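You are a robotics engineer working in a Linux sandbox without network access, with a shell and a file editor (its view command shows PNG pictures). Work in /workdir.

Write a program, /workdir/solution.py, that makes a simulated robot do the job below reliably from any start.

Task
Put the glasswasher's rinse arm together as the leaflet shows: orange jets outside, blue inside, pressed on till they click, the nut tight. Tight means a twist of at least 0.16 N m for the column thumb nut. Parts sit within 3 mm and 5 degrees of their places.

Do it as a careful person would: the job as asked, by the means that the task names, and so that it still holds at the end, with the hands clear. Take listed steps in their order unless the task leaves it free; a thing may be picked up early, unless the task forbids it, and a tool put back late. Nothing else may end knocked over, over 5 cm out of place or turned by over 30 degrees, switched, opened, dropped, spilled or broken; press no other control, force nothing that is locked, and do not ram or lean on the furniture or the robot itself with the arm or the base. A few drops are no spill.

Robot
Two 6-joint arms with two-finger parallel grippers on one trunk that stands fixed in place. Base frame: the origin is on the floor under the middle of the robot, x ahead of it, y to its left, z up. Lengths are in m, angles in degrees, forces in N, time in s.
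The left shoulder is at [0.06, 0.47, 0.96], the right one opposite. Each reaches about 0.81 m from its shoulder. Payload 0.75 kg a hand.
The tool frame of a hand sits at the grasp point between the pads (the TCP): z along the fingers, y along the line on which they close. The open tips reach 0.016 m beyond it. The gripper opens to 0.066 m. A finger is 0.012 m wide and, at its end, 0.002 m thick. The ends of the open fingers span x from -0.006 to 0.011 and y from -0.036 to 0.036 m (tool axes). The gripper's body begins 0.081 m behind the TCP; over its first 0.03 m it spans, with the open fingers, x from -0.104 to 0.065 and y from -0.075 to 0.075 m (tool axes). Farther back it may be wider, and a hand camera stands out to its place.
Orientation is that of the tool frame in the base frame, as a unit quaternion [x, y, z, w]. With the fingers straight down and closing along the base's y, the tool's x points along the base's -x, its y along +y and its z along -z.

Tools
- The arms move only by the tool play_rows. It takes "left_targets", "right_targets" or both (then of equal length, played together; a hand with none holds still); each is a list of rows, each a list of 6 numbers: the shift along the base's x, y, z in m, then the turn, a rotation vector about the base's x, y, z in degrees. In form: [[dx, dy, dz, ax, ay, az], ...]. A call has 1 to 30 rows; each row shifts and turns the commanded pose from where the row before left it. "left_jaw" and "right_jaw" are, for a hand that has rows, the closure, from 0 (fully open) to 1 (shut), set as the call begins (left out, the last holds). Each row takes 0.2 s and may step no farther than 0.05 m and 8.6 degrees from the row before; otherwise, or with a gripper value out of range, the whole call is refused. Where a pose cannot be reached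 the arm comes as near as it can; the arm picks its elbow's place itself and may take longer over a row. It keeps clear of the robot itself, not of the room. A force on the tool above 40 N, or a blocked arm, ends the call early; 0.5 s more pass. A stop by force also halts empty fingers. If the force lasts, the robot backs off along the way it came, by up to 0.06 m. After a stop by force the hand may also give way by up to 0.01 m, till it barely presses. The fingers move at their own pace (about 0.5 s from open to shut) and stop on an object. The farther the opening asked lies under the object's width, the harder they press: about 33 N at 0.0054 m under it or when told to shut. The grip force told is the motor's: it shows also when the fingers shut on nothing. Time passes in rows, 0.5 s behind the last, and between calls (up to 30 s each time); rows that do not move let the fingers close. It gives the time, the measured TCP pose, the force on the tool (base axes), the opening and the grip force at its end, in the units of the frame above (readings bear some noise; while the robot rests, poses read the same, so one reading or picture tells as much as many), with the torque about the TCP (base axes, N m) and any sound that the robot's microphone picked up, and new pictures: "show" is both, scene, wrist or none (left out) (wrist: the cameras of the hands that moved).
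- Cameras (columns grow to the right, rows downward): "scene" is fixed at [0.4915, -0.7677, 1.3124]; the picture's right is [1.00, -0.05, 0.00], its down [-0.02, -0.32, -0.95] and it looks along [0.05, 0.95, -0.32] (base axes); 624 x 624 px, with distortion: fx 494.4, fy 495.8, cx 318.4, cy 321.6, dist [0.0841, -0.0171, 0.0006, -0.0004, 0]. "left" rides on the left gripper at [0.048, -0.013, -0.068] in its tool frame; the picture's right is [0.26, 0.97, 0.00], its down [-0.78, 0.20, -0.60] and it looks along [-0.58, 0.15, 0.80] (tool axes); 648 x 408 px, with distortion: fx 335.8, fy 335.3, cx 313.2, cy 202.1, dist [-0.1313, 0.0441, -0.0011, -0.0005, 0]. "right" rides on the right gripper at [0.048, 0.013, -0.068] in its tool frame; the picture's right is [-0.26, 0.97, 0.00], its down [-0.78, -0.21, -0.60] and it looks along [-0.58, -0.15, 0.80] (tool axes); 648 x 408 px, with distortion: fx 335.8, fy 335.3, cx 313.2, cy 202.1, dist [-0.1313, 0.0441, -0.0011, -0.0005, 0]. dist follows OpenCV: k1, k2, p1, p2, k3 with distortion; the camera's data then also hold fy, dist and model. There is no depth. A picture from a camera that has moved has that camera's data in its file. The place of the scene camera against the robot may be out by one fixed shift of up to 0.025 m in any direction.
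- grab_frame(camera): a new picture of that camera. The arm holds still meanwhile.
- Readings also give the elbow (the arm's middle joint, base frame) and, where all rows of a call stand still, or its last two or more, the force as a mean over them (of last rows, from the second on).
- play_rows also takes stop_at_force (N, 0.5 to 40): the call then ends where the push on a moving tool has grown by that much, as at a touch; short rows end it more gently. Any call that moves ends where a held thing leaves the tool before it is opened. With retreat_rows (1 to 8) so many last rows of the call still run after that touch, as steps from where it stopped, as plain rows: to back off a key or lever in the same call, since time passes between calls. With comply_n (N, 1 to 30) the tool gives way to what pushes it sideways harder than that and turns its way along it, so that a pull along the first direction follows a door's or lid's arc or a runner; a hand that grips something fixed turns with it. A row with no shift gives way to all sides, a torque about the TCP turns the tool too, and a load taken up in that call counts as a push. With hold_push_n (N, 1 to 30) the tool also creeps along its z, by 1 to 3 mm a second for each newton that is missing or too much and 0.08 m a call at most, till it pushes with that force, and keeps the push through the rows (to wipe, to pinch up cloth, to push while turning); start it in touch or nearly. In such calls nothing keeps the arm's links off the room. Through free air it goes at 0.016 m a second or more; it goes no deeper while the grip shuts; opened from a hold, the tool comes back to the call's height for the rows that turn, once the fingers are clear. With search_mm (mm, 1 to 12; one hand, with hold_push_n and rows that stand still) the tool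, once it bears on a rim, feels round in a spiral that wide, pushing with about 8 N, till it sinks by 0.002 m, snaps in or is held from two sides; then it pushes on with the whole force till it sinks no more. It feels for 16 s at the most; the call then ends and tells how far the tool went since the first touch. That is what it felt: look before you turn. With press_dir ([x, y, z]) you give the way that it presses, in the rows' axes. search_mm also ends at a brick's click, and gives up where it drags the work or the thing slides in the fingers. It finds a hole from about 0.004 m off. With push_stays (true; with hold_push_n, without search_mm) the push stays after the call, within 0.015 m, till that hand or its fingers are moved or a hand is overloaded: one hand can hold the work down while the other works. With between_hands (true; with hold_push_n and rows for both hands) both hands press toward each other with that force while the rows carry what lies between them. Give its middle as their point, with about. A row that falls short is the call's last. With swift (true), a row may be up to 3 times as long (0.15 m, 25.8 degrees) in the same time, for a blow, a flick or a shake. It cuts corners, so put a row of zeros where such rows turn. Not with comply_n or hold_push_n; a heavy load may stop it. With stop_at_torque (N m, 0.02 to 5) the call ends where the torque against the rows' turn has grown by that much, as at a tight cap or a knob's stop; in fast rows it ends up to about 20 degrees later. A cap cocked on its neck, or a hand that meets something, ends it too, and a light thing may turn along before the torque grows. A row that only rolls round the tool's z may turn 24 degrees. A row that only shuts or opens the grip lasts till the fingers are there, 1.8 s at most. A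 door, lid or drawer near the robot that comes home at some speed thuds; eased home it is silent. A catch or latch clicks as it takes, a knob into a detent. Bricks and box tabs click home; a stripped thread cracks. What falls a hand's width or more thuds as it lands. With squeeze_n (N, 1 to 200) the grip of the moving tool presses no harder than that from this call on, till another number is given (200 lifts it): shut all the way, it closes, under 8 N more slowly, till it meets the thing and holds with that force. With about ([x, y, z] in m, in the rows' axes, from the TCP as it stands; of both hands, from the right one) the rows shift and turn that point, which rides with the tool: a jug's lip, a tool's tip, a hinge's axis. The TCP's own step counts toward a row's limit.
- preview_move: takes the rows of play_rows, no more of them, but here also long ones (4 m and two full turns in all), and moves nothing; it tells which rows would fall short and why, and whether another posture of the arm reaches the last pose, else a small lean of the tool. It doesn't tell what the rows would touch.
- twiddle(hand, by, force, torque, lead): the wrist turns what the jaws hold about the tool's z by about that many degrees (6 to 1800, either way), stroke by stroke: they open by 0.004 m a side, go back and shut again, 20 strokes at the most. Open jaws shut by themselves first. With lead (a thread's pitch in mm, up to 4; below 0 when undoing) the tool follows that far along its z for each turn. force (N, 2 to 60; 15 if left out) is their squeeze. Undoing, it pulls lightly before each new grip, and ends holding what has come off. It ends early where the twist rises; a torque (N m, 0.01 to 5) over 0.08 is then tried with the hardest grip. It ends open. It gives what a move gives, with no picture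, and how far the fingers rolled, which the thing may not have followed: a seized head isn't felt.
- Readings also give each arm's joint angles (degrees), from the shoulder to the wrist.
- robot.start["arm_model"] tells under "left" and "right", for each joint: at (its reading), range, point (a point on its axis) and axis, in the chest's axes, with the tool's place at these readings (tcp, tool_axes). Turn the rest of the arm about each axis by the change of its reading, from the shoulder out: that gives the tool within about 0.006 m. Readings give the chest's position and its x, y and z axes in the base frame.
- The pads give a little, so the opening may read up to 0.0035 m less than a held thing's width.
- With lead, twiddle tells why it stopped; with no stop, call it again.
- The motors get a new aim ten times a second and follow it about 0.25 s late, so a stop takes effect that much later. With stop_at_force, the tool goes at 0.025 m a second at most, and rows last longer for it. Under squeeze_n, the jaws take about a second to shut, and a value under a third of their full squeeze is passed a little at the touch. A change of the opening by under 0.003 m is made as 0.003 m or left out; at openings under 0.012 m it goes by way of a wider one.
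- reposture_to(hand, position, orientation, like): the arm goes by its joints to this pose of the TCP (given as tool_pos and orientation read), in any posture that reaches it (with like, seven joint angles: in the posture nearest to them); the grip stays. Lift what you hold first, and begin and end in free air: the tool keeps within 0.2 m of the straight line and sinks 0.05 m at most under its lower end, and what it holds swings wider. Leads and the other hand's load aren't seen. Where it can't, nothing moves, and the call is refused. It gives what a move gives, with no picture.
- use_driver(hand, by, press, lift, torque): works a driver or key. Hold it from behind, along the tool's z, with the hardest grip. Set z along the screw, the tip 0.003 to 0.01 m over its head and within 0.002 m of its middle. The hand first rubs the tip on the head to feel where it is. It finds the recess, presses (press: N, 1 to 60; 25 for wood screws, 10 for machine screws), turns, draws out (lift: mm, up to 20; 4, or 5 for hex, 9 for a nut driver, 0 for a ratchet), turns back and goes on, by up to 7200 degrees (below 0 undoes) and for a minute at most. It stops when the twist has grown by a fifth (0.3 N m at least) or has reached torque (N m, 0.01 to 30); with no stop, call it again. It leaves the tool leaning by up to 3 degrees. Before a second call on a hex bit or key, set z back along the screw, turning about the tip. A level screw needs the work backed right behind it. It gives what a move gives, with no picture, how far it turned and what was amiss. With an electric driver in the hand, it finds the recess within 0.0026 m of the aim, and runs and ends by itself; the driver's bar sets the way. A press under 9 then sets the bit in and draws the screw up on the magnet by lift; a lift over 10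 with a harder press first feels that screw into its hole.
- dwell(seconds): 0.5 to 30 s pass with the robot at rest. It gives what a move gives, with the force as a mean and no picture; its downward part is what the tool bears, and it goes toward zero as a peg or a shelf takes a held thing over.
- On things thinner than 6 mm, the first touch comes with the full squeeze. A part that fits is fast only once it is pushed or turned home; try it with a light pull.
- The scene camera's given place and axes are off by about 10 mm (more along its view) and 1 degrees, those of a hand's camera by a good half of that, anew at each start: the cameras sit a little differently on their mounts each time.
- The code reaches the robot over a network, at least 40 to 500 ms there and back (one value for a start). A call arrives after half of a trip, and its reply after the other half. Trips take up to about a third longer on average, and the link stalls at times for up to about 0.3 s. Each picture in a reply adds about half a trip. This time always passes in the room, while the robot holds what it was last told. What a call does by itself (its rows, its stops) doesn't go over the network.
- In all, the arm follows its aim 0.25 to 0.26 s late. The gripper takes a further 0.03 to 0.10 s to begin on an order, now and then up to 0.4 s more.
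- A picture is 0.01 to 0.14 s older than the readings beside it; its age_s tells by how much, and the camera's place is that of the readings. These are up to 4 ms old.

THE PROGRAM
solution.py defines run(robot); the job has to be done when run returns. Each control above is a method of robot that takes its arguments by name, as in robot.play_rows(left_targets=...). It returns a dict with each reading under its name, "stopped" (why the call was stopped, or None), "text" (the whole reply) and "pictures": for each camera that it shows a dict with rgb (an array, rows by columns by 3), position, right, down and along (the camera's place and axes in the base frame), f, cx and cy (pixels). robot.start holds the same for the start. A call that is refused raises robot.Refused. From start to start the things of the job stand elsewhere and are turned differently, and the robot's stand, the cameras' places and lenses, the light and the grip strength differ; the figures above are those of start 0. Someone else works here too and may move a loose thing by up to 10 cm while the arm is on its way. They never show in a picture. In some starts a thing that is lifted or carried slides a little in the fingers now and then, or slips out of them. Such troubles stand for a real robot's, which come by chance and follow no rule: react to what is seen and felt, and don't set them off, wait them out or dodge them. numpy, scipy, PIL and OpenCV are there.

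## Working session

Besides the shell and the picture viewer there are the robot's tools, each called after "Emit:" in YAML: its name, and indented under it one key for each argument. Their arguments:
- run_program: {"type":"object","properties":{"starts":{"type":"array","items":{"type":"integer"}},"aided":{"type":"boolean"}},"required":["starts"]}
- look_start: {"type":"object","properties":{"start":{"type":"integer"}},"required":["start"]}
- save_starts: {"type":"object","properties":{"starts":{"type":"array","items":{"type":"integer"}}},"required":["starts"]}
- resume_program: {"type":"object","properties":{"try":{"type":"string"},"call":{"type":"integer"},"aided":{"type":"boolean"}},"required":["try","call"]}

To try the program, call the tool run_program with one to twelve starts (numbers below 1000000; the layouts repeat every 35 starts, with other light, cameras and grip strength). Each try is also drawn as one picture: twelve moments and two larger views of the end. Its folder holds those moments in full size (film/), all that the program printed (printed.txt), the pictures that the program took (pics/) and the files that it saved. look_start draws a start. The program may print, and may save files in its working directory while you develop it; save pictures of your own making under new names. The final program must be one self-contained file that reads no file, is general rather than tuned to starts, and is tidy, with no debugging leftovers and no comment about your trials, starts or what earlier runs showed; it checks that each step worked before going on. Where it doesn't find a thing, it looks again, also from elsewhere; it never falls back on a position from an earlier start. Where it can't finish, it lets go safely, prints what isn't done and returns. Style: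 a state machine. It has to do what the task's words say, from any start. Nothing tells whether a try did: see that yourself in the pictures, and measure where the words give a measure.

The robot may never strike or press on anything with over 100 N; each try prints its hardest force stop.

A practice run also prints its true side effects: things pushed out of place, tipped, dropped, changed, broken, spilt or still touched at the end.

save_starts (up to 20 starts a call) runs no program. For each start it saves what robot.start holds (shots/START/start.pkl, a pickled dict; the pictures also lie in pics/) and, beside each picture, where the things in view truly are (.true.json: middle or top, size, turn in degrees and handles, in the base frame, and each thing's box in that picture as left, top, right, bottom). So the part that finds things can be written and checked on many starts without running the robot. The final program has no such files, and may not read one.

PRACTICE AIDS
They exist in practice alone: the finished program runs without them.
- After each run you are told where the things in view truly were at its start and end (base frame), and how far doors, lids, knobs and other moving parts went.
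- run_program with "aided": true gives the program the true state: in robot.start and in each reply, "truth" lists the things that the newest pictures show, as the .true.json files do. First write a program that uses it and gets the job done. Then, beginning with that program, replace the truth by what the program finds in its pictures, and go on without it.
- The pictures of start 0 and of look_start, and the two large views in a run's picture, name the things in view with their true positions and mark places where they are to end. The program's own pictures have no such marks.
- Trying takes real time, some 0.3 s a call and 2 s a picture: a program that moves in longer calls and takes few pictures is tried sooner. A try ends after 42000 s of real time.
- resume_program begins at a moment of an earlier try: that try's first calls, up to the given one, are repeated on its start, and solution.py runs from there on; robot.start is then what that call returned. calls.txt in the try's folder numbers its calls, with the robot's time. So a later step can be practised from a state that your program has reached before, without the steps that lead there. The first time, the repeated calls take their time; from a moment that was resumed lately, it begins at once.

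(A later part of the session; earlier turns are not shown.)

Emit:
run_program:
  starts: [35,71,8,47,15,54,21,61,27,64,32,69]
  aided: true

```text
start 35: the program ran to its end; ended at 32 s after 12 calls; force stops 0; side effects: none; picture: runs/017_start35/film.png
truly, at the start (base frame, m): rinse column middle [0.453, 0.128, 0.96], turned -112.0 degrees; bearing ring middle [0.511, 0.366, 0.918], turned 12.0 degrees; rinse arm middle [0.611, 0.361, 0.927], turned -87.0 degrees; thrust collar middle [0.386, -0.012, 0.913], turned -166.0 degrees; rinse jet middle [0.516, -0.19, 0.908], turned 16.0 degrees; rinse jet middle [0.461, 0.279, 0.92], turned 124.0 degrees; rinse jet middle [0.455, -0.12, 0.92], turned -22.0 degrees; rinse jet middle [0.404, 0.337, 0.92], turned 66.0 degrees; column thumb nut middle [0.471, -0.076, 0.919], turned 46.0 degrees; teal t-shirt middle [0.448, 0.584, 0.932], its own corners (two of the hem, then the upper outer ends) [[0.369, 0.579, 0.901], [0.441, 0.589, 0.901], [0.498, 0.486, 0.901], [0.393, 0.661, 0.901]], the middle of its top edge [0.532, 0.562, 0.905], 20% lying open; folded teal t-shirt middle [0.436, 0.866, 0.952], turned -90.0 degrees; folded teal t-shirt middle [0.442, 0.86, 0.931], turned -89.0 degrees; folded teal t-shirt middle [0.445, 0.864, 0.91], turned -91.0 degrees; rinse parts board middle [0.52, 0.14, 0.909], turned -90.0 degrees; cupping bowl middle [0.63, 0.71, 0.931], turned -90.0 degrees
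truly, at the end (base frame, m): rinse column middle [0.453, 0.128, 0.96], turned -112.0 degrees; bearing ring middle [0.511, 0.366, 0.918], turned 12.0 degrees; rinse arm middle [0.611, 0.361, 0.927], turned -87.0 degrees; thrust collar middle [0.386, -0.012, 0.913], turned -166.0 degrees; rinse jet middle [0.516, -0.19, 0.908], turned 16.0 degrees; rinse jet middle [0.461, 0.279, 0.92], turned 124.0 degrees; rinse jet middle [0.455, -0.12, 0.92], turned -22.0 degrees; rinse jet middle [0.404, 0.337, 0.92], turned 66.0 degrees; column thumb nut middle [0.471, -0.076, 0.919], turned 46.0 degrees; teal t-shirt middle [0.448, 0.584, 0.932], its own corners (two of the hem, then the upper outer ends) [[0.369, 0.579, 0.901], [0.441, 0.589, 0.901], [0.498, 0.486, 0.901], [0.393, 0.661, 0.901]], the middle of its top edge [0.532, 0.562, 0.905], 20% lying open; bench brush middle [0.6, 0.52, 0.907], turned -82.0 degrees; rinse parts board middle [0.52, 0.14, 0.909], turned -90.0 degrees
truly, parts that move: print key slides from 0 (shut) to 3 (open) mm: -0 at the start, -0 to -0 on the way, -0 at the end

start 71: the program ran to its end; ended at 37 s after 12 calls; force stops 0; side effects: none; picture: runs/017_start71/film.png
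truly, at the start (base frame, m): rinse column middle [0.349, 0.091, 0.96], turned -132.0 degrees; bearing ring middle [0.603, 0.207, 0.915], turned -1.0 degrees; rinse arm middle [0.548, 0.09, 0.925], turned -90.0 degrees; thrust collar middle [0.4, -0.035, 0.917], turned -90.0 degrees; rinse jet middle [0.534, -0.151, 0.92], turned 108.0 degrees; rinse jet middle [0.472, 0.225, 0.92], turned 120.0 degrees; rinse jet middle [0.402, -0.102, 0.92], turned 151.0 degrees; rinse jet middle [0.491, 0.084, 0.92], turned -111.0 degrees; column thumb nut middle [0.451, -0.058, 0.919], turned -96.0 degrees; rinse parts board middle [0.47, 0.09, 0.909], turned -90.0 degrees
truly, at the end (base frame, m): rinse column middle [0.349, 0.091, 0.96], turned -132.0 degrees; bearing ring middle [0.603, 0.207, 0.915], turned -1.0 degrees; rinse arm middle [0.548, 0.09, 0.925], turned -90.0 degrees; thrust collar middle [0.4, -0.035, 0.917], turned -90.0 degrees; rinse jet middle [0.534, -0.151, 0.92], turned 108.0 degrees; rinse jet middle [0.472, 0.225, 0.92], turned 120.0 degrees; rinse jet middle [0.491, 0.084, 0.92], turned -111.0 degrees; column thumb nut middle [0.451, -0.058, 0.919], turned -96.0 degrees; teal t-shirt middle [0.398, 0.534, 0.932], its own corners (two of the hem, then the upper outer ends) [[0.319, 0.529, 0.901], [0.391, 0.539, 0.901], [0.448, 0.436, 0.901], [0.343, 0.611, 0.901]], the middle of its top edge [0.482, 0.512, 0.905], 20% lying open; bench brush middle [0.55, 0.47, 0.907], turned -82.0 degrees; folded teal t-shirt middle [0.386, 0.816, 0.952], turned -90.0 degrees; cupping bowl middle [0.58, 0.66, 0.931], turned -90.0 degrees; folded teal t-shirt middle [0.392, 0.81, 0.931], turned -89.0 degrees; rinse parts board middle [0.47, 0.09, 0.909], turned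 -90.0 degrees; folded teal t-shirt middle [0.395, 0.814, 0.91], turned -91.0 degrees
truly, parts that move: grinder crank turns from 0 (shut) to 360 (open) degrees: -0 at the start, -0 to -0 on the way, -0 at the end; print key slides from 0 (shut) to 3 (open) mm: -0 at the start, -0 to -0 on the way, -0 at the end; label printer cover turns from 0 (shut) to 95 (open) degrees: -0 at the start, -0 to -0 on the way, -0 at the end

start 8: the program ran to its end; ended at 33 s after 12 calls; force stops 0; side effects: none; picture: runs/017_start8/film.png
truly, at the start (base frame, m): rinse column middle [0.363, 0.046, 0.96], turned -35.0 degrees; bearing ring middle [0.35, -0.086, 0.918], turned 49.0 degrees; rinse arm middle [0.608, -0.118, 0.924], turned -130.0 degrees; thrust collar middle [0.585, 0.041, 0.917], turned 88.0 degrees; rinse jet middle [0.456, -0.11, 0.92], turned -122.0 degrees; rinse jet middle [0.445, 0.225, 0.92], turned 158.0 degrees; rinse jet middle [0.359, -0.27, 0.908], turned 71.0 degrees; rinse jet middle [0.445, 0.282, 0.92], turned 128.0 degrees; column thumb nut middle [0.405, -0.222, 0.919], turned 93.0 degrees; teal t-shirt middle [0.398, 0.484, 0.932], its own corners (two of the hem, then the upper outer ends) [[0.319, 0.479, 0.901], [0.391, 0.489, 0.901], [0.448, 0.386, 0.901], [0.343, 0.561, 0.901]], the middle of its top edge [0.482, 0.462, 0.905], 20% lying open; bench brush middle [0.55, 0.42, 0.907], turned -82.0 degrees; folded teal t-shirt middle [0.386, 0.766, 0.952], turned -90.0 degrees; rinse parts board middle [0.47, 0.04, 0.909], turned -90.0 degrees; folded teal t-shirt middle [0.392, 0.76, 0.931], turned -89.0 degrees; cupping bowl middle [0.58, 0.61, 0.931], turned -90.0 degrees; folded teal t-shirt middle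 [0.395, 0.764, 0.91], turned -91.0 degrees
truly, at the end (base frame, m): rinse column middle [0.363, 0.046, 0.96], turned -35.0 degrees; bearing ring middle [0.35, -0.086, 0.918], turned 49.0 degrees; rinse arm middle [0.608, -0.118, 0.924], turned -130.0 degrees; thrust collar middle [0.585, 0.041, 0.917], turned 88.0 degrees; rinse jet middle [0.456, -0.11, 0.92], turned -122.0 degrees; rinse jet middle [0.445, 0.225, 0.92], turned 158.0 degrees; rinse jet middle [0.359, -0.27, 0.908], turned 71.0 degrees; rinse jet middle [0.445, 0.282, 0.92], turned 128.0 degrees; column thumb nut middle [0.405, -0.222, 0.919], turned 93.0 degrees; teal t-shirt middle [0.398, 0.484, 0.932], its own corners (two of the hem, then the upper outer ends) [[0.319, 0.479, 0.901], [0.391, 0.489, 0.901], [0.448, 0.386, 0.901], [0.343, 0.561, 0.901]], the middle of its top edge [0.482, 0.462, 0.905], 20% lying open; bench brush middle [0.55, 0.42, 0.907], turned -82.0 degrees; folded teal t-shirt middle [0.386, 0.766, 0.952], turned -90.0 degrees; folded teal t-shirt middle [0.392, 0.76, 0.931], turned -89.0 degrees; rinse parts board middle [0.47, 0.04, 0.909], turned -90.0 degrees; cupping bowl middle [0.58, 0.61, 0.931], turned -90.0 degrees; folded teal t-shirt middle [0.395, 0.764, 0.91], turned -91.0 degrees
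truly, parts that move: grinder crank turns from 0 (shut) to 360 (open) degrees: -0 at the start, -0 to -0 on the way, -0 at the end; print key slides from 0 (shut) to 3 (open) mm: -0 at the start, -0 to -0 on the way, -0 at the end

start 47: the program ran to its end; ended at 37 s after 12 calls; force stops 0; side effects: none; picture: runs/017_start47/film.png
truly, at the start (base frame, m): rinse column middle [0.358, 0.11, 0.96], turned 23.0 degrees; bearing ring middle [0.357, 0.384, 0.918], turned 44.0 degrees; rinse arm middle [0.529, 0.04, 0.925], turned -88.0 degrees; thrust collar middle [0.607, 0.141, 0.912], turned -115.0 degrees; rinse jet middle [0.504, -0.139, 0.92], turned -119.0 degrees; rinse jet middle [0.477, 0.281, 0.92], turned -106.0 degrees; rinse jet middle [0.399, -0.03, 0.92], turned 100.0 degrees; rinse jet middle [0.452, 0.36, 0.92], turned -120.0 degrees; column thumb nut middle [0.375, -0.16, 0.91], turned -123.0 degrees; rinse parts board middle [0.47, 0.14, 0.909], turned -90.0 degrees
truly, at the end (base frame, m): rinse column middle [0.358, 0.11, 0.96], turned 23.0 degrees; bearing ring middle [0.357, 0.384, 0.918], turned 44.0 degrees; rinse arm middle [0.529, 0.04, 0.925], turned -88.0 degrees; thrust collar middle [0.607, 0.141, 0.912], turned -115.0 degrees; rinse jet middle [0.504, -0.139, 0.92], turned -119.0 degrees; rinse jet middle [0.477, 0.281, 0.92], turned -106.0 degrees; rinse jet middle [0.399, -0.03, 0.92], turned 100.0 degrees; rinse jet middle [0.452, 0.36, 0.92], turned -120.0 degrees; column thumb nut middle [0.375, -0.16, 0.91], turned -123.0 degrees; teal t-shirt middle [0.398, 0.584, 0.932], its own corners (two of the hem, then the upper outer ends) [[0.319, 0.579, 0.901], [0.391, 0.589, 0.901],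 [0.448, 0.486, 0.901], [0.343, 0.661, 0.901]], the middle of its top edge [0.482, 0.562, 0.905], 20% lying open; bench brush middle [0.55, 0.52, 0.907], turned -82.0 degrees; rinse parts board middle [0.47, 0.14, 0.909], turned -90.0 degrees
truly, parts that move: grinder crank turns from 0 (shut) to 360 (open) degrees: -0 at the start, -0 to -0 on the way, -0 at the end; print key slides from 0 (shut) to 3 (open) mm: -0 at the start, -0 to -0 on the way, -0 at the end

start 15: the program ran to its end; ended at 35 s after 12 calls; force stops 0; side effects: none; picture: runs/017_start15/film.png
truly, at the start (base frame, m): rinse column middle [0.362, 0.031, 0.96], turned 114.0 degrees; bearing ring middle [0.331, -0.099, 0.914], turned 15.0 degrees; rinse arm middle [0.543, -0.184, 0.925], turned 95.0 degrees; thrust collar middle [0.521, 0.157, 0.917], turned -62.0 degrees; rinse jet middle [0.35, -0.208, 0.92], turned 148.0 degrees; rinse jet middle [0.473, 0.175, 0.92], turned -147.0 degrees; rinse jet middle [0.377, -0.164, 0.92], turned -133.0 degrees; rinse jet middle [0.388, 0.27, 0.92], turned 17.0 degrees; column thumb nut middle [0.462, -0.278, 0.907], turned 64.0 degrees; rinse parts board middle [0.469, 0.03, 0.909], turned -91.0 degrees
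truly, at the end (base frame, m): rinse column middle [0.362, 0.031, 0.96], turned 114.0 degrees; bearing ring middle [0.331, -0.099, 0.914], turned 15.0 degrees; rinse arm middle [0.543, -0.184, 0.925], turned 95.0 degrees; thrust collar middle [0.521, 0.157, 0.917], turned -62.0 degrees; rinse jet middle [0.35, -0.208, 0.92], turned 148.0 degrees; rinse jet middle [0.473, 0.175, 0.92], turned -147.0 degrees; rinse jet middle [0.377, -0.164, 0.92], turned -133.0 degrees; rinse jet middle [0.388, 0.27, 0.92], turned 17.0 degrees; column thumb nut middle [0.462, -0.278, 0.907], turned 64.0 degrees; teal t-shirt middle [0.398, 0.484, 0.932], its own corners (two of the hem, then the upper outer ends) [[0.319, 0.479, 0.901], [0.391, 0.489, 0.901], [0.448, 0.386, 0.901], [0.343, 0.561, 0.901]], the middle of its top edge [0.482, 0.462, 0.905], 20% lying open; bench brush middle [0.55, 0.42, 0.907], turned -82.0 degrees; rinse parts board middle [0.469, 0.03, 0.909], turned -91.0 degrees; folded teal t-shirt middle [0.386, 0.766, 0.952], turned -90.0 degrees; folded teal t-shirt middle [0.392, 0.76, 0.931], turned -89.0 degrees; cupping bowl middle [0.58, 0.61, 0.931], turned -90.0 degrees; folded teal t-shirt middle [0.395, 0.764, 0.91], turned -91.0 degrees
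truly, parts that move: grinder crank turns from 0 (shut) to 360 (open) degrees: -0 at the start, -0 to -0 on the way, -0 at the end; print key slides from 0 (shut) to 3 (open) mm: -0 at the start, -0 to -0 on the way, -0 at the end

start 54: the program ran to its end; ended at 32 s after 12 calls; force stops 0; side effects: none; picture: runs/017_start54/film.png
truly, at the start (base frame, m): rinse column middle [0.408, 0.143, 0.96], turned 123.0 degrees; bearing ring middle [0.473, 0.365, 0.918], turned -63.0 degrees; rinse arm middle [0.579, 0.138, 0.925], turned -100.0 degrees; thrust collar middle [0.4, 0.015, 0.917], turned -90.0 degrees; rinse jet middle [0.515, -0.181, 0.91], turned -100.0 degrees; rinse jet middle [0.409, 0.315, 0.92], turned -175.0 degrees; rinse jet middle [0.483, 0.0, 0.92], turned -168.0 degrees; rinse jet middle [0.43, 0.4, 0.92], turned -16.0 degrees; column thumb nut middle [0.349, -0.067, 0.919], turned 110.0 degrees; rinse parts board middle [0.47, 0.14, 0.909], turned -90.0 degrees; cup of grounds middle [0.67, 0.33, 0.933], turned -90.0 degrees; roasted bean jar middle [0.71, 0.2, 0.95], turned -90.0 degrees
truly, at the end (base frame, m): rinse column middle [0.408, 0.143, 0.96], turned 123.0 degrees; bearing ring middle [0.473, 0.365, 0.918], turned -63.0 degrees; rinse arm middle [0.579, 0.138, 0.925], turned -100.0 degrees; thrust collar middle [0.4, 0.015, 0.917], turned -90.0 degrees; rinse jet middle [0.515, -0.181, 0.91], turned -100.0 degrees; rinse jet middle [0.409, 0.315, 0.92], turned -175.0 degrees; rinse jet middle [0.483, 0.0, 0.92], turned -168.0 degrees; rinse jet middle [0.43, 0.4, 0.92], turned -16.0 degrees; column thumb nut middle [0.349, -0.067, 0.919], turned 110.0 degrees; teal t-shirt middle [0.398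, 0.584, 0.932], its own corners (two of the hem, then the upper outer ends) [[0.319, 0.579, 0.901], [0.391, 0.589, 0.901], [0.448, 0.486, 0.901], [0.343, 0.661, 0.901]], the middle of its top edge [0.482, 0.562, 0.905], 20% lying open; bench brush middle [0.55, 0.52, 0.907], turned -82.0 degrees; rinse parts board middle [0.47, 0.14, 0.909], turned -90.0 degrees
truly, parts that move: grinder crank turns from 0 (shut) to 360 (open) degrees: -0 at the start, -0 to -0 on the way, -0 at the end; print key slides from 0 (shut) to 3 (open) mm: -0 at the start, -0 to -0 on the way, -0 at the end; label printer cover turns from 0 (shut) to 95 (open) degrees: -0 at the start, -0 to -0 on the way, -0 at the end

start 21: the program ran to its end; ended at 33 s after 12 calls; force stops 0; side effects: none; picture: runs/017_start21/film.png
truly, at the start (base frame, m): rinse column middle [0.345, 0.198, 0.96], turned 83.0 degrees; bearing ring middle [0.485, 0.068, 0.918], turned -162.0 degrees; rinse arm middle [0.548, 0.19, 0.925], turned -90.0 degrees; thrust collar middle [0.496, 0.169, 0.917], turned 31.0 degrees; rinse jet middle [0.453, -0.15, 0.908], turned 20.0 degrees; rinse jet middle [0.436, 0.349, 0.92], turned -178.0 degrees; rinse jet middle [0.393, -0.138, 0.908], turned 90.0 degrees; rinse jet middle [0.325, 0.456, 0.91], turned 149.0 degrees; column thumb nut middle [0.411, -0.004, 0.919], turned -37.0 degrees; rinse parts board middle [0.47, 0.19, 0.909], turned -90.0 degrees
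truly, at the end (base frame, m): rinse column middle [0.345, 0.198, 0.96], turned 83.0 degrees; bearing ring middle [0.485, 0.068, 0.918], turned -162.0 degrees; rinse arm middle [0.548, 0.19, 0.925], turned -90.0 degrees; thrust collar middle [0.496, 0.169, 0.917], turned 31.0 degrees; rinse jet middle [0.453, -0.15, 0.908], turned 20.0 degrees; rinse jet middle [0.436, 0.349, 0.92], turned -178.0 degrees; rinse jet middle [0.393, -0.138, 0.908], turned 90.0 degrees; rinse jet middle [0.325, 0.456, 0.91], turned 149.0 degrees; column thumb nut middle [0.411, -0.004, 0.919], turned -37.0 degrees; teal t-shirt middle [0.398, 0.634, 0.932], its own corners (two of the hem, then the upper outer ends) [[0.319, 0.629, 0.901], [0.391, 0.639, 0.901], [0.448, 0.536, 0.901], [0.343, 0.711, 0.901]], the middle of its top edge [0.482, 0.612, 0.905], 20% lying open; bench brush middle [0.55, 0.57, 0.907], turned -82.0 degrees; rinse parts board middle [0.47, 0.19, 0.909], turned -90.0 degrees
truly, parts that move: print key slides from 0 (shut) to 3 (open) mm: -0 at the start, -0 to -0 on the way, -0 at the end

start 61: the program ran to its end; ended at 32 s after 12 calls; force stops 0; side effects: none; picture: runs/017_start61/film.png
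truly, at the start (base frame, m): rinse column middle [0.462, 0.186, 0.96], turned -120.0 degrees; bearing ring middle [0.565, 0.391, 0.918], turned -163.0 degrees; rinse arm middle [0.592, 0.187, 0.925], turned -90.0 degrees; thrust collar middle [0.602, 0.001, 0.917], turned 100.0 degrees; rinse jet middle [0.468, -0.14, 0.908], turned 76.0 degrees; rinse jet middle [0.474, 0.365, 0.92], turned 139.0 degrees; rinse jet middle [0.473, -0.079, 0.92], turned 162.0 degrees; rinse jet middle [0.407, 0.419, 0.92], turned -112.0 degrees; column thumb nut middle [0.571, -0.118, 0.914], turned 178.0 degrees; rinse parts board middle [0.514, 0.186, 0.909], turned -90.0 degrees
truly, at the end (base frame, m): rinse column middle [0.462, 0.186, 0.96], turned -120.0 degrees; bearing ring middle [0.565, 0.391, 0.918], turned -163.0 degrees; rinse arm middle [0.592, 0.187, 0.925], turned -90.0 degrees; thrust collar middle [0.602, 0.001, 0.917], turned 100.0 degrees; rinse jet middle [0.468, -0.14, 0.908], turned 76.0 degrees; rinse jet middle [0.473, -0.079, 0.92], turned 162.0 degrees; column thumb nut middle [0.571, -0.118, 0.914], turned 178.0 degrees; teal t-shirt middle [0.448, 0.634, 0.932], its own corners (two of the hem, then the upper outer ends) [[0.369, 0.629, 0.901], [0.441, 0.639, 0.901], [0.498, 0.536, 0.901], [0.393, 0.711, 0.901]], the middle of its top edge [0.532, 0.612, 0.905], 20% lying open; rinse parts board middle [0.514, 0.186, 0.909], turned -90.0 degrees; bench brush middle [0.6, 0.57, 0.907], turned -82.0 degrees
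truly, parts that move: print key slides from 0 (shut) to 3 (open) mm: -0 at the start, -0 to -0 on the way, -0 at the end

start 27: the program ran to its end; ended at 34 s after 12 calls; force stops 0; side effects: none; picture: runs/017_start27/film.png
truly, at the start (base frame, m): rinse column middle [0.354, 0.142, 0.96], turned -136.0 degrees; rinse arm middle [0.587, 0.266, 0.925], turned 96.0 degrees; thrust collar middle [0.62, 0.069, 0.905], turned -15.0 degrees; rinse jet middle [0.502, -0.166, 0.908], turned -52.0 degrees; rinse jet middle [0.497, -0.001, 0.92], turned -34.0 degrees; rinse jet middle [0.518, 0.295, 0.92], turned -28.0 degrees; column thumb nut middle [0.363, -0.174, 0.907], turned -51.0 degrees; rinse parts board middle [0.47, 0.14, 0.909], turned -90.0 degrees
truly, at the end (base frame, m): rinse column middle [0.354, 0.142, 0.96], turned -136.0 degrees; bearing ring middle [0.429, 0.396, 0.918], turned 85.0 degrees; rinse arm middle [0.587, 0.266, 0.925], turned 96.0 degrees; thrust collar middle [0.62, 0.069, 0.905], turned -15.0 degrees; rinse jet middle [0.502, -0.166, 0.908], turned -52.0 degrees; rinse jet middle [0.424, 0.325, 0.92], turned 96.0 degrees; rinse jet middle [0.497, -0.001, 0.92], turned -34.0 degrees; rinse jet middle [0.518, 0.295, 0.92], turned -28.0 degrees; column thumb nut middle [0.363, -0.174, 0.907], turned -51.0 degrees; teal t-shirt middle [0.398, 0.584, 0.932], its own corners (two of the hem, then the upper outer ends) [[0.319, 0.579, 0.901], [0.391, 0.589, 0.901], [0.448, 0.486, 0.901], [0.343, 0.661, 0.901]], the middle of its top edge [0.482, 0.562, 0.905], 20% lying open; bench brush middle [0.55, 0.52, 0.907], turned -82.0 degrees; rinse parts board middle [0.47, 0.14, 0.909], turned -90.0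 degrees
truly, parts that move: grinder crank turns from 0 (shut) to 360 (open) degrees: -0 at the start, -0 to -0 on the way, -0 at the end; print key slides from 0 (shut) to 3 (open) mm: -0 at the start, -0 to -0 on the way, -0 at the end; label printer cover turns from 0 (shut) to 95 (open) degrees: -0 at the start, -0 to -0 on the way, -0 at the end

start 64: the program ran to its end; ended at 30 s after 12 calls; force stops 0; side effects: none; picture: runs/017_start64/film.png
truly, at the start (base frame, m): rinse column middle [0.361, 0.247, 0.96], turned 125.0 degrees; bearing ring middle [0.555, 0.366, 0.918], turned 179.0 degrees; rinse arm middle [0.588, 0.143, 0.925], turned 80.0 degrees; thrust collar middle [0.604, 0.362, 0.912], turned -125.0 degrees; rinse jet middle [0.393, 0.003, 0.92], turned 167.0 degrees; rinse jet middle [0.442, 0.391, 0.92], turned -90.0 degrees; rinse jet middle [0.534, -0.041, 0.92], turned -167.0 degrees; rinse jet middle [0.501, 0.373, 0.92], turned 126.0 degrees; column thumb nut middle [0.364, -0.036, 0.919], turned -2.0 degrees; teal t-shirt middle [0.398, 0.684, 0.932], its own corners (two of the hem, then the upper outer ends) [[0.319, 0.679, 0.901], [0.391, 0.689, 0.901], [0.448, 0.586, 0.901], [0.343, 0.761, 0.901]], the middle of its top edge [0.482, 0.662, 0.905], 20% lying open; folded teal t-shirt middle [0.386, 0.966, 0.952], turned -90.0 degrees; folded teal t-shirt middle [0.392, 0.96, 0.931], turned -89.0 degrees; folded teal t-shirt middle [0.395, 0.964, 0.91], turned -91.0 degrees; rinse parts board middle [0.47, 0.24, 0.909], turned -90.0 degrees; bench brush middle [0.55, 0.62, 0.907], turned -82.0 degrees; cupping bowl middle [0.58, 0.81, 0.931], turned -90.0 degrees
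truly, at the end (base frame, m): rinse column middle [0.361, 0.247, 0.96], turned 125.0 degrees; bearing ring middle [0.555, 0.366, 0.918], turned 179.0 degrees; rinse arm middle [0.588, 0.143, 0.925], turned 80.0 degrees; thrust collar middle [0.604, 0.362, 0.912], turned -125.0 degrees; rinse jet middle [0.393, 0.003, 0.92], turned 167.0 degrees; rinse jet middle [0.442, 0.391, 0.92], turned -90.0 degrees; rinse jet middle [0.534, -0.041, 0.92], turned -167.0 degrees; rinse jet middle [0.501, 0.373, 0.92], turned 126.0 degrees; column thumb nut middle [0.364, -0.036, 0.919], turned -2.0 degrees; teal t-shirt middle [0.398, 0.684, 0.932], its own corners (two of the hem, then the upper outer ends) [[0.319, 0.679, 0.901], [0.391, 0.689, 0.901], [0.448, 0.586, 0.901], [0.343, 0.761, 0.901]], the middle of its top edge [0.482, 0.662, 0.905], 20% lying open; rinse parts board middle [0.47, 0.24, 0.909], turned -90.0 degrees; bench brush middle [0.55, 0.62, 0.907], turned -82.0 degrees; sample pouch middle [0.62, -0.58, 0.906]; cup of grounds middle [0.67, 0.43, 0.933], turned -90.0 degrees
truly, parts that move: print key slides from 0 (shut) to 3 (open) mm: -0 at the start, -0 to -0 on the way, -0 at the end

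start 32: the program ran to its end; ended at 36 s after 12 calls; force stops 0; side effects: none; picture: runs/017_start32/film.png
truly, at the start (base frame, m): rinse column middle [0.325, 0.13, 0.958], turned -152.0 degrees; bearing ring middle [0.334, 0.336, 0.914], turned -102.0 degrees; rinse arm middle [0.532, 0.241, 0.925], turned -93.0 degrees; thrust collar middle [0.458, 0.144, 0.917], turned 124.0 degrees; rinse jet middle [0.357, -0.141, 0.92], turned 138.0 degrees; rinse jet middle [0.468, 0.262, 0.92], turned 165.0 degrees; rinse jet middle [0.434, -0.137, 0.92], turned 91.0 degrees; rinse jet middle [0.449, 0.384, 0.92], turned 156.0 degrees; column thumb nut middle [0.41, -0.046, 0.919], turned 99.0 degrees; rinse parts board middle [0.47, 0.14, 0.909], turned -90.0 degrees
truly, at the end (base frame, m): rinse column middle [0.325, 0.13, 0.958], turned -152.0 degrees; bearing ring middle [0.334, 0.336, 0.914], turned -102.0 degrees; rinse arm middle [0.532, 0.241, 0.925], turned -93.0 degrees; thrust collar middle [0.458, 0.144, 0.917], turned 124.0 degrees; rinse jet middle [0.357, -0.141, 0.92], turned 138.0 degrees; rinse jet middle [0.434, -0.137, 0.92], turned 91.0 degrees; rinse jet middle [0.449, 0.384, 0.92], turned 156.0 degrees; column thumb nut middle [0.41, -0.046, 0.919], turned 99.0 degrees; teal t-shirt middle [0.398, 0.584, 0.932], its own corners (two of the hem, then the upper outer ends) [[0.319, 0.579, 0.901], [0.391, 0.589, 0.901], [0.448, 0.486, 0.901], [0.343, 0.661, 0.901]], the middle of its top edge [0.482, 0.562, 0.905], 20% lying open; bench brush middle [0.55, 0.52, 0.907], turned -82.0 degrees; rinse parts board middle [0.47, 0.14, 0.909], turned -90.0 degrees
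truly, parts that move: grinder crank turns from 0 (shut) to 360 (open) degrees: -0 at the start, -0 to -0 on the way, -0 at the end; print key slides from 0 (shut) to 3 (open) mm: -0 at the start, -0 to -0 on the way, -0 at the end; label printer cover turns from 0 (shut) to 95 (open) degrees: -0 at the start, -0 to -0 on the way, -0 at the end

start 69: the program ran to its end; ended at 31 s after 12 calls; force stops 0; side effects: none; picture: runs/017_start69/film.png
truly, at the start (base frame, m): rinse column middle [0.48, 0.09, 0.96], turned -90.0 degrees; bearing ring middle [0.421, -0.025, 0.918], turned 179.0 degrees; rinse arm middle [0.614, -0.158, 0.925], turned 89.0 degrees; thrust collar middle [0.387, -0.179, 0.913], turned 23.0 degrees; rinse jet middle [0.492, -0.189, 0.92], turned -115.0 degrees; rinse jet middle [0.456, 0.235, 0.92], turned 137.0 degrees; rinse jet middle [0.525, -0.217, 0.908], turned -151.0 degrees; rinse jet middle [0.572, 0.202, 0.92], turned -163.0 degrees; column thumb nut middle [0.486, -0.111, 0.919], turned -161.0 degrees; teal t-shirt middle [0.448, 0.534, 0.932], its own corners (two of the hem, then the upper outer ends) [[0.369, 0.53, 0.901], [0.441, 0.539, 0.901], [0.497, 0.436, 0.901], [0.393, 0.611, 0.901]], the middle of its top edge [0.532, 0.512, 0.905], 20% lying open; bench brush middle [0.6, 0.47, 0.907], turned -82.0 degrees; rinse parts board middle [0.52, 0.09, 0.909], turned -90.0 degrees; folded teal t-shirt middle [0.435, 0.816, 0.952], turned -90.0 degrees; folded teal t-shirt middle [0.442, 0.81, 0.931], turned -89.0 degrees; cupping bowl middle [0.63, 0.66, 0.931], turned -90.0 degrees; folded teal t-shirt middle [0.445, 0.815, 0.91], turned -91.0 degrees
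truly, at the end (base frame, m): rinse column middle [0.48, 0.09, 0.96], turned -90.0 degrees; bearing ring middle [0.421, -0.025, 0.918], turned 179.0 degrees; rinse arm middle [0.614, -0.158, 0.925], turned 89.0 degrees; thrust collar middle [0.387, -0.179, 0.913], turned 23.0 degrees; rinse jet middle [0.492, -0.189, 0.92], turned -115.0 degrees; rinse jet middle [0.456, 0.235, 0.92], turned 137.0 degrees; rinse jet middle [0.525, -0.217, 0.908], turned -151.0 degrees; rinse jet middle [0.572, 0.202, 0.92], turned -163.0 degrees; column thumb nut middle [0.486, -0.111, 0.919], turned -161.0 degrees; teal t-shirt middle [0.448, 0.534, 0.932], its own corners (two of the hem, then the upper outer ends) [[0.369, 0.53, 0.901], [0.441, 0.539, 0.901], [0.497, 0.436, 0.901], [0.393, 0.611, 0.901]], the middle of its top edge [0.532, 0.512, 0.905], 20% lying open; bench brush middle [0.6, 0.47, 0.907], turned -82.0 degrees; folded teal t-shirt middle [0.435, 0.816, 0.952], turned -90.0 degrees; folded teal t-shirt middle [0.442, 0.81, 0.931], turned -89.0 degrees
truly, parts that move: print key slides from 0 (shut) to 3 (open) mm: -0 at the start, -0 to -0 on the way, -0 at the end
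```

```bash
cd /workdir && ls && wc -l src/* dev/*.py
```

```text
ck
dev
pics
runs
shots
solution.py
src
start0
    15 src/00_head.py
   152 src/10_geometry.py
   101 src/20_camera.py
   175 src/30_hand.py
   186 src/40_calibration.py
   199 src/50_shapes.py
    22 dev/an1.py
    14 dev/an2.py
    10 dev/an3.py
    24 dev/an4.py
    24 dev/an5.py
    14 dev/an6.py
     9 dev/an7.py
    15 dev/an8.py
    53 dev/ba0.py
    41 dev/ba1.py
    32 dev/ba2.py
     4 dev/build.py
    17 dev/cam.py
     8 dev/crop.py
    55 dev/design.py
    48 dev/dims.py
   128 dev/exp.py
    34 dev/fing.py
    37 dev/fing2.py
    35 dev/kin.py
   826 dev/lib.py
    17 dev/mont.py
    20 dev/ov.py
    14 dev/plot.py
    23 dev/rec.py
    15 dev/t1.py
     9 dev/t2.py
    18 dev/t3.py
    11 dev/tab.py
    18 dev/tcal.py
  2423 total
```

```bash
cd /workdir && cat src/00_head.py src/10_geometry.py src/20_camera.py
```

```text
"""Puts the glasswasher's rinse arm together as the leaflet shows."""
import functools
import itertools
import math

import cv2
import numpy as np
from scipy.optimize import least_squares
from scipy.spatial.transform import Rotation

cv2.setNumThreads(1)
MM = 0.001
DEG = math.pi / 180


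# ------------------------------------------------------------------ geometry

UP = np.array([0.0, 0.0, 1.0])
FINGERS_DOWN = np.diag([-1.0, 1.0, -1.0])


def rot_x(a):
    c, s = math.cos(a), math.sin(a)
    return np.array([[1, 0, 0], [0, c, -s], [0, s, c]])


def rot_y(a):
    c, s = math.cos(a), math.sin(a)
    return np.array([[c, 0, s], [0, 1, 0], [-s, 0, c]])


def rot_z(a):
    c, s = math.cos(a), math.sin(a)
    return np.array([[c, -s, 0], [s, c, 0], [0, 0, 1]])


def rot_of(vector):
    return cv2.Rodrigues(np.asarray(vector, float).reshape(3, 1))[0]


def vector_of(rotation):
    return Rotation.from_matrix(rotation).as_rotvec()


def unit(v):
    return v / (np.linalg.norm(v, axis=-1, keepdims=True) + 1e-12)


def angle_between(a, b):
    return math.acos(np.clip(unit(np.asarray(a, float)) @ unit(np.asarray(b, float)), -1, 1))


def wrap(a):
    return (a + math.pi) % (2 * math.pi) - math.pi


def heading(v):
    return math.atan2(v[1], v[0])


def level(angle):
    return np.array([math.cos(angle), math.sin(angle), 0.0])


def turn_onto(a, b):
    """The smallest rotation that takes direction a to direction b."""
    axis = np.cross(a, b)
    if np.linalg.norm(axis) < 1e-9:
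        axis = np.cross(a, [1, 0, 0] if abs(unit(a)[0]) < 0.9 else [0, 1, 0])
    return rot_of(unit(axis) * angle_between(a, b))


def frame(rotation=None, position=(0, 0, 0)):
    pose = np.eye(4)
    if rotation is not None:
        pose[:3, :3] = rotation
    pose[:3, 3] = position
    return pose


def inverse(pose):
    return frame(pose[:3, :3].T, -pose[:3, :3].T @ pose[:3, 3])


def carry(pose, points):
    return np.asarray(points) @ pose[:3, :3].T + pose[:3, 3]


def shifted(pose, shift):
    return frame(pose[:3, :3], pose[:3, 3] + shift)


def nudged(pose, step):
    """The pose after a shift (step[:3]) and a turn (step[3:]) about its own origin, both in outer axes."""
    return frame(rot_of(step[3:6]) @ pose[:3, :3], pose[:3, 3] + step[:3])


def step_between(a, b):
    return np.r_[b[:3, 3] - a[:3, 3], vector_of(b[:3, :3] @ a[:3, :3].T)]


def attitude(yaw, pitch=0.0, roll=0.0):
    """Fingers down with the camera looking along yaw, then raised that way by pitch and sideways by roll."""
    return rot_z(yaw) @ rot_y(-pitch) @ rot_x(roll) @ FINGERS_DOWN


def slopes_of(function, x, steps):
    """A function's value and its Jacobian, by forward differences."""
    value = function(x)
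    return value, np.stack([(function(x + d) - value) / d.sum() for d in np.diag(steps)], -1)


def newton_step(residuals, x, steps):
    value, slopes = slopes_of(residuals, x, steps)
    return x - steps * np.linalg.lstsq(slopes * steps, value, rcond=None)[0]


# ------------------------------------------------------------------ the arms' kinematics

SHOULDERS = {'left': np.array([0.06, 0.47, 0.96]), 'right': np.array([0.06, -0.47, 0.96])}
UPPER_ARM = np.array([0.05955, 0.0, 0.3])
FOREARM = 0.3
WRIST_TO_TCP = 0.1998
JOINT_MIN = np.radians([-170, -100, 26, -150, 12, -168])
JOINT_MAX = np.radians([170, 68, 170, 150, 123, 168])


def chain(side, q):
    """The tool's pose, and a point on and the direction of each joint's axis."""
    waist = rot_z(q[0])
    upper = waist @ rot_y(q[1])
    fore = upper @ rot_y(q[2])
    rolled = fore @ rot_z(q[3])
    hand = rolled @ rot_y(q[4])
    shoulder = SHOULDERS[side]
    elbow = shoulder + upper @ UPPER_ARM
    wrist = elbow + FOREARM * fore[:, 2]
    tool = frame(hand @ rot_z(q[5]), wrist + WRIST_TO_TCP * hand[:, 2])
    points = np.array([shoulder, shoulder, elbow, elbow, wrist, wrist])
    axes = np.array([UP, upper[:, 1], fore[:, 1], fore[:, 2], hand[:, 1], hand[:, 2]])
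    return tool, points, axes


def forward(side, q):
    return chain(side, q)[0]


def jacobian(side, q, point=(0, 0, 0)):
    tool, points, axes = chain(side, q)
    return np.vstack([np.cross(axes, carry(tool, point) - points).T, axes.T])


def solve_joints(side, pose):
    """Elbow-up joint angles for a tool pose; None where the wrist is out of reach."""
    x, y, z = pose[:3, 3] - WRIST_TO_TCP * pose[:3, 2] - SHOULDERS[side]
    upper, kink = math.hypot(UPPER_ARM[0], UPPER_ARM[2]), math.atan2(UPPER_ARM[0], UPPER_ARM[2])
    cosine = (x * x + y * y + z * z - upper ** 2 - FOREARM ** 2) / (2 * upper * FOREARM)
    if abs(cosine) > 1:
        return None
    bend = math.acos(cosine)
    waist = math.atan2(y, x)
    lean = math.atan2(math.hypot(x, y), z) - math.atan2(FOREARM * math.sin(bend), upper + FOREARM * cosine)
    w = (rot_z(waist) @ rot_y(lean + bend)).T @ pose[:3, :3]
    return np.array([waist, lean - kink, bend + kink, math.atan2(w[1, 2], w[0, 2]),
                     math.acos(max(-1.0, min(1.0, w[2, 2]))), math.atan2(w[2, 1], -w[2, 0])])


# ------------------------------------------------------------------ pictures

class View:
    """A hand camera's picture, with the joint readings and the opening at which it was taken."""

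    def __init__(self, hand, picture):
        self.hand = hand
        self.q = hand.q.copy()
        self.opening = hand.opening
        self.rgb = np.ascontiguousarray(picture['rgb'][:, :, :3])
        self.size = np.array(self.rgb.shape[1::-1])
        self.focal = np.array([picture['f'], picture.get('fy', picture['f'])], float)
        self.centre = np.array([picture['cx'], picture['cy']], float)
        self.lens = np.array(picture.get('dist', np.zeros(5)), float)
        self.locate()

    def locate(self):
        self.tool = self.hand.pose_at(self.q)
        self.camera = self.tool @ self.hand.mount

    @property
    def eye(self):
        return self.camera[:3, 3]

    def hidden(self):
        return finger_mask(self, 3)

    def tones(self):
        return cv2.GaussianBlur(self.rgb, (0, 0), 0.6).astype(np.float32)

    def grain(self):
        """The edges' directions as vectors of twice their angle, blurred, with weak and strong edges nearly alike."""
        gx, gy = (cv2.Sobel(self.tones, cv2.CV_32F, *order, scale=1 / 8) for order in ((1, 0), (0, 1)))
        doubled = np.dstack([(gx * gx - gy * gy).sum(2), 2 * (gx * gy).sum(2)])
        power = np.linalg.norm(doubled, axis=2, keepdims=True)
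        return cv2.GaussianBlur(doubled / (power + 150) * (self.hidden == 0)[..., None], (0, 0), 1.5)

    def pixels(self, local):
        """Pixels of points in camera axes; far outside the picture for points that the lens can't see."""
        depth = np.maximum(local[..., 2], 1e-4)
        x, y = local[..., 0] / depth, local[..., 1] / depth
        r2 = x * x + y * y
        shrink = np.sqrt(np.minimum(1, 2.6 / (r2 + 1e-12)))
        x, y, r2 = x * shrink, y * shrink, np.minimum(r2, 2.6)
        k1, k2, p1, p2, k3 = self.lens
        radial = 1 + r2 * (k1 + r2 * (k2 + r2 * k3))
        bent = np.stack([x * radial + 2 * p1 * x * y + p2 * (r2 + 2 * x * x),
                         y * radial + p1 * (r2 + 2 * y * y) + 2 * p2 * x * y], -1)
        return bent * self.focal + self.centre

    def project(self, points):
        return self.pixels((np.asarray(points) - self.eye) @ self.camera[:3, :3])

    def local_rays(self, uv):
        matrix = np.array([[self.focal[0], 0, self.centre[0]], [0, self.focal[1], self.centre[1]], [0, 0, 1]])
        flat = cv2.undistortPointsIter(np.asarray(uv, float).reshape(-1, 1, 2), matrix, self.lens,
                                       None, None, (cv2.TERM_CRITERIA_COUNT, 12, 0)).reshape(-1, 2)
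        return np.c_[flat, np.ones(len(flat))]

    def on_plane(self, uv, height):
        rays = self.local_rays(uv) @ self.camera[:3, :3].T
        return self.eye + rays * ((height - self.eye[2]) / np.minimum(rays[:, 2], -1e-3))[:, None]

    def inside(self, uv, margin=2):
        return np.all((uv >= margin) & (uv <= self.size - 1 - margin), -1)


def sample(image, uv):
    """Bilinear samples of an image at an array of pixels."""
    flat = np.asarray(uv, np.float32).reshape(-1, 2)
    count = len(flat)
    grid = np.zeros((count // 1000 + 1, 1000, 2), np.float32)
    grid.reshape(-1, 2)[:count] = flat
    values = cv2.remap(image, grid, None, cv2.INTER_LINEAR, borderMode=cv2.BORDER_REPLICATE)
    return values.reshape((-1,) + image.shape[2:])[:count].reshape(uv.shape[:-1] + image.shape[2:])


def edge_strengths(image, uv, normals, reach):
    """How sharply the colour changes along each normal, at whole pixels from -reach to reach."""
    across = np.arange(-reach - 0.5, reach + 1)[None, :, None] * normals[:, None, :]
    along = (normals[:, ::-1] * [-1, 1])[:, None, :]
    colours = sum(sample(image, uv[:, None, :] + across + k * along) for k in (-1.2, 0, 1.2)) / 3
    return np.linalg.norm(np.diff(colours, axis=1), axis=2)


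def nearest_edges(strengths, spread):
    """Per row the offset of the strongest edge near the middle, and its strength."""
    reach = strengths.shape[1] // 2
    inner = strengths[:, 1:-1]
    peaks = (inner >= strengths[:, :-2]) & (inner >= strengths[:, 2:])
    offsets = np.arange(1 - reach, reach)
    best = (np.sqrt(inner) * peaks * np.exp(-0.5 * (offsets / spread) ** 2)).argmax(1)
    rows = np.arange(len(best))
    a, b, c = (strengths[rows, best + k] for k in range(3))
    fraction = np.clip(0.5 * (c - a) / np.maximum(2 * b - a - c, 1e-6), -0.5, 0.5)
    return offsets[best] + fraction, b * peaks[rows, best]
```

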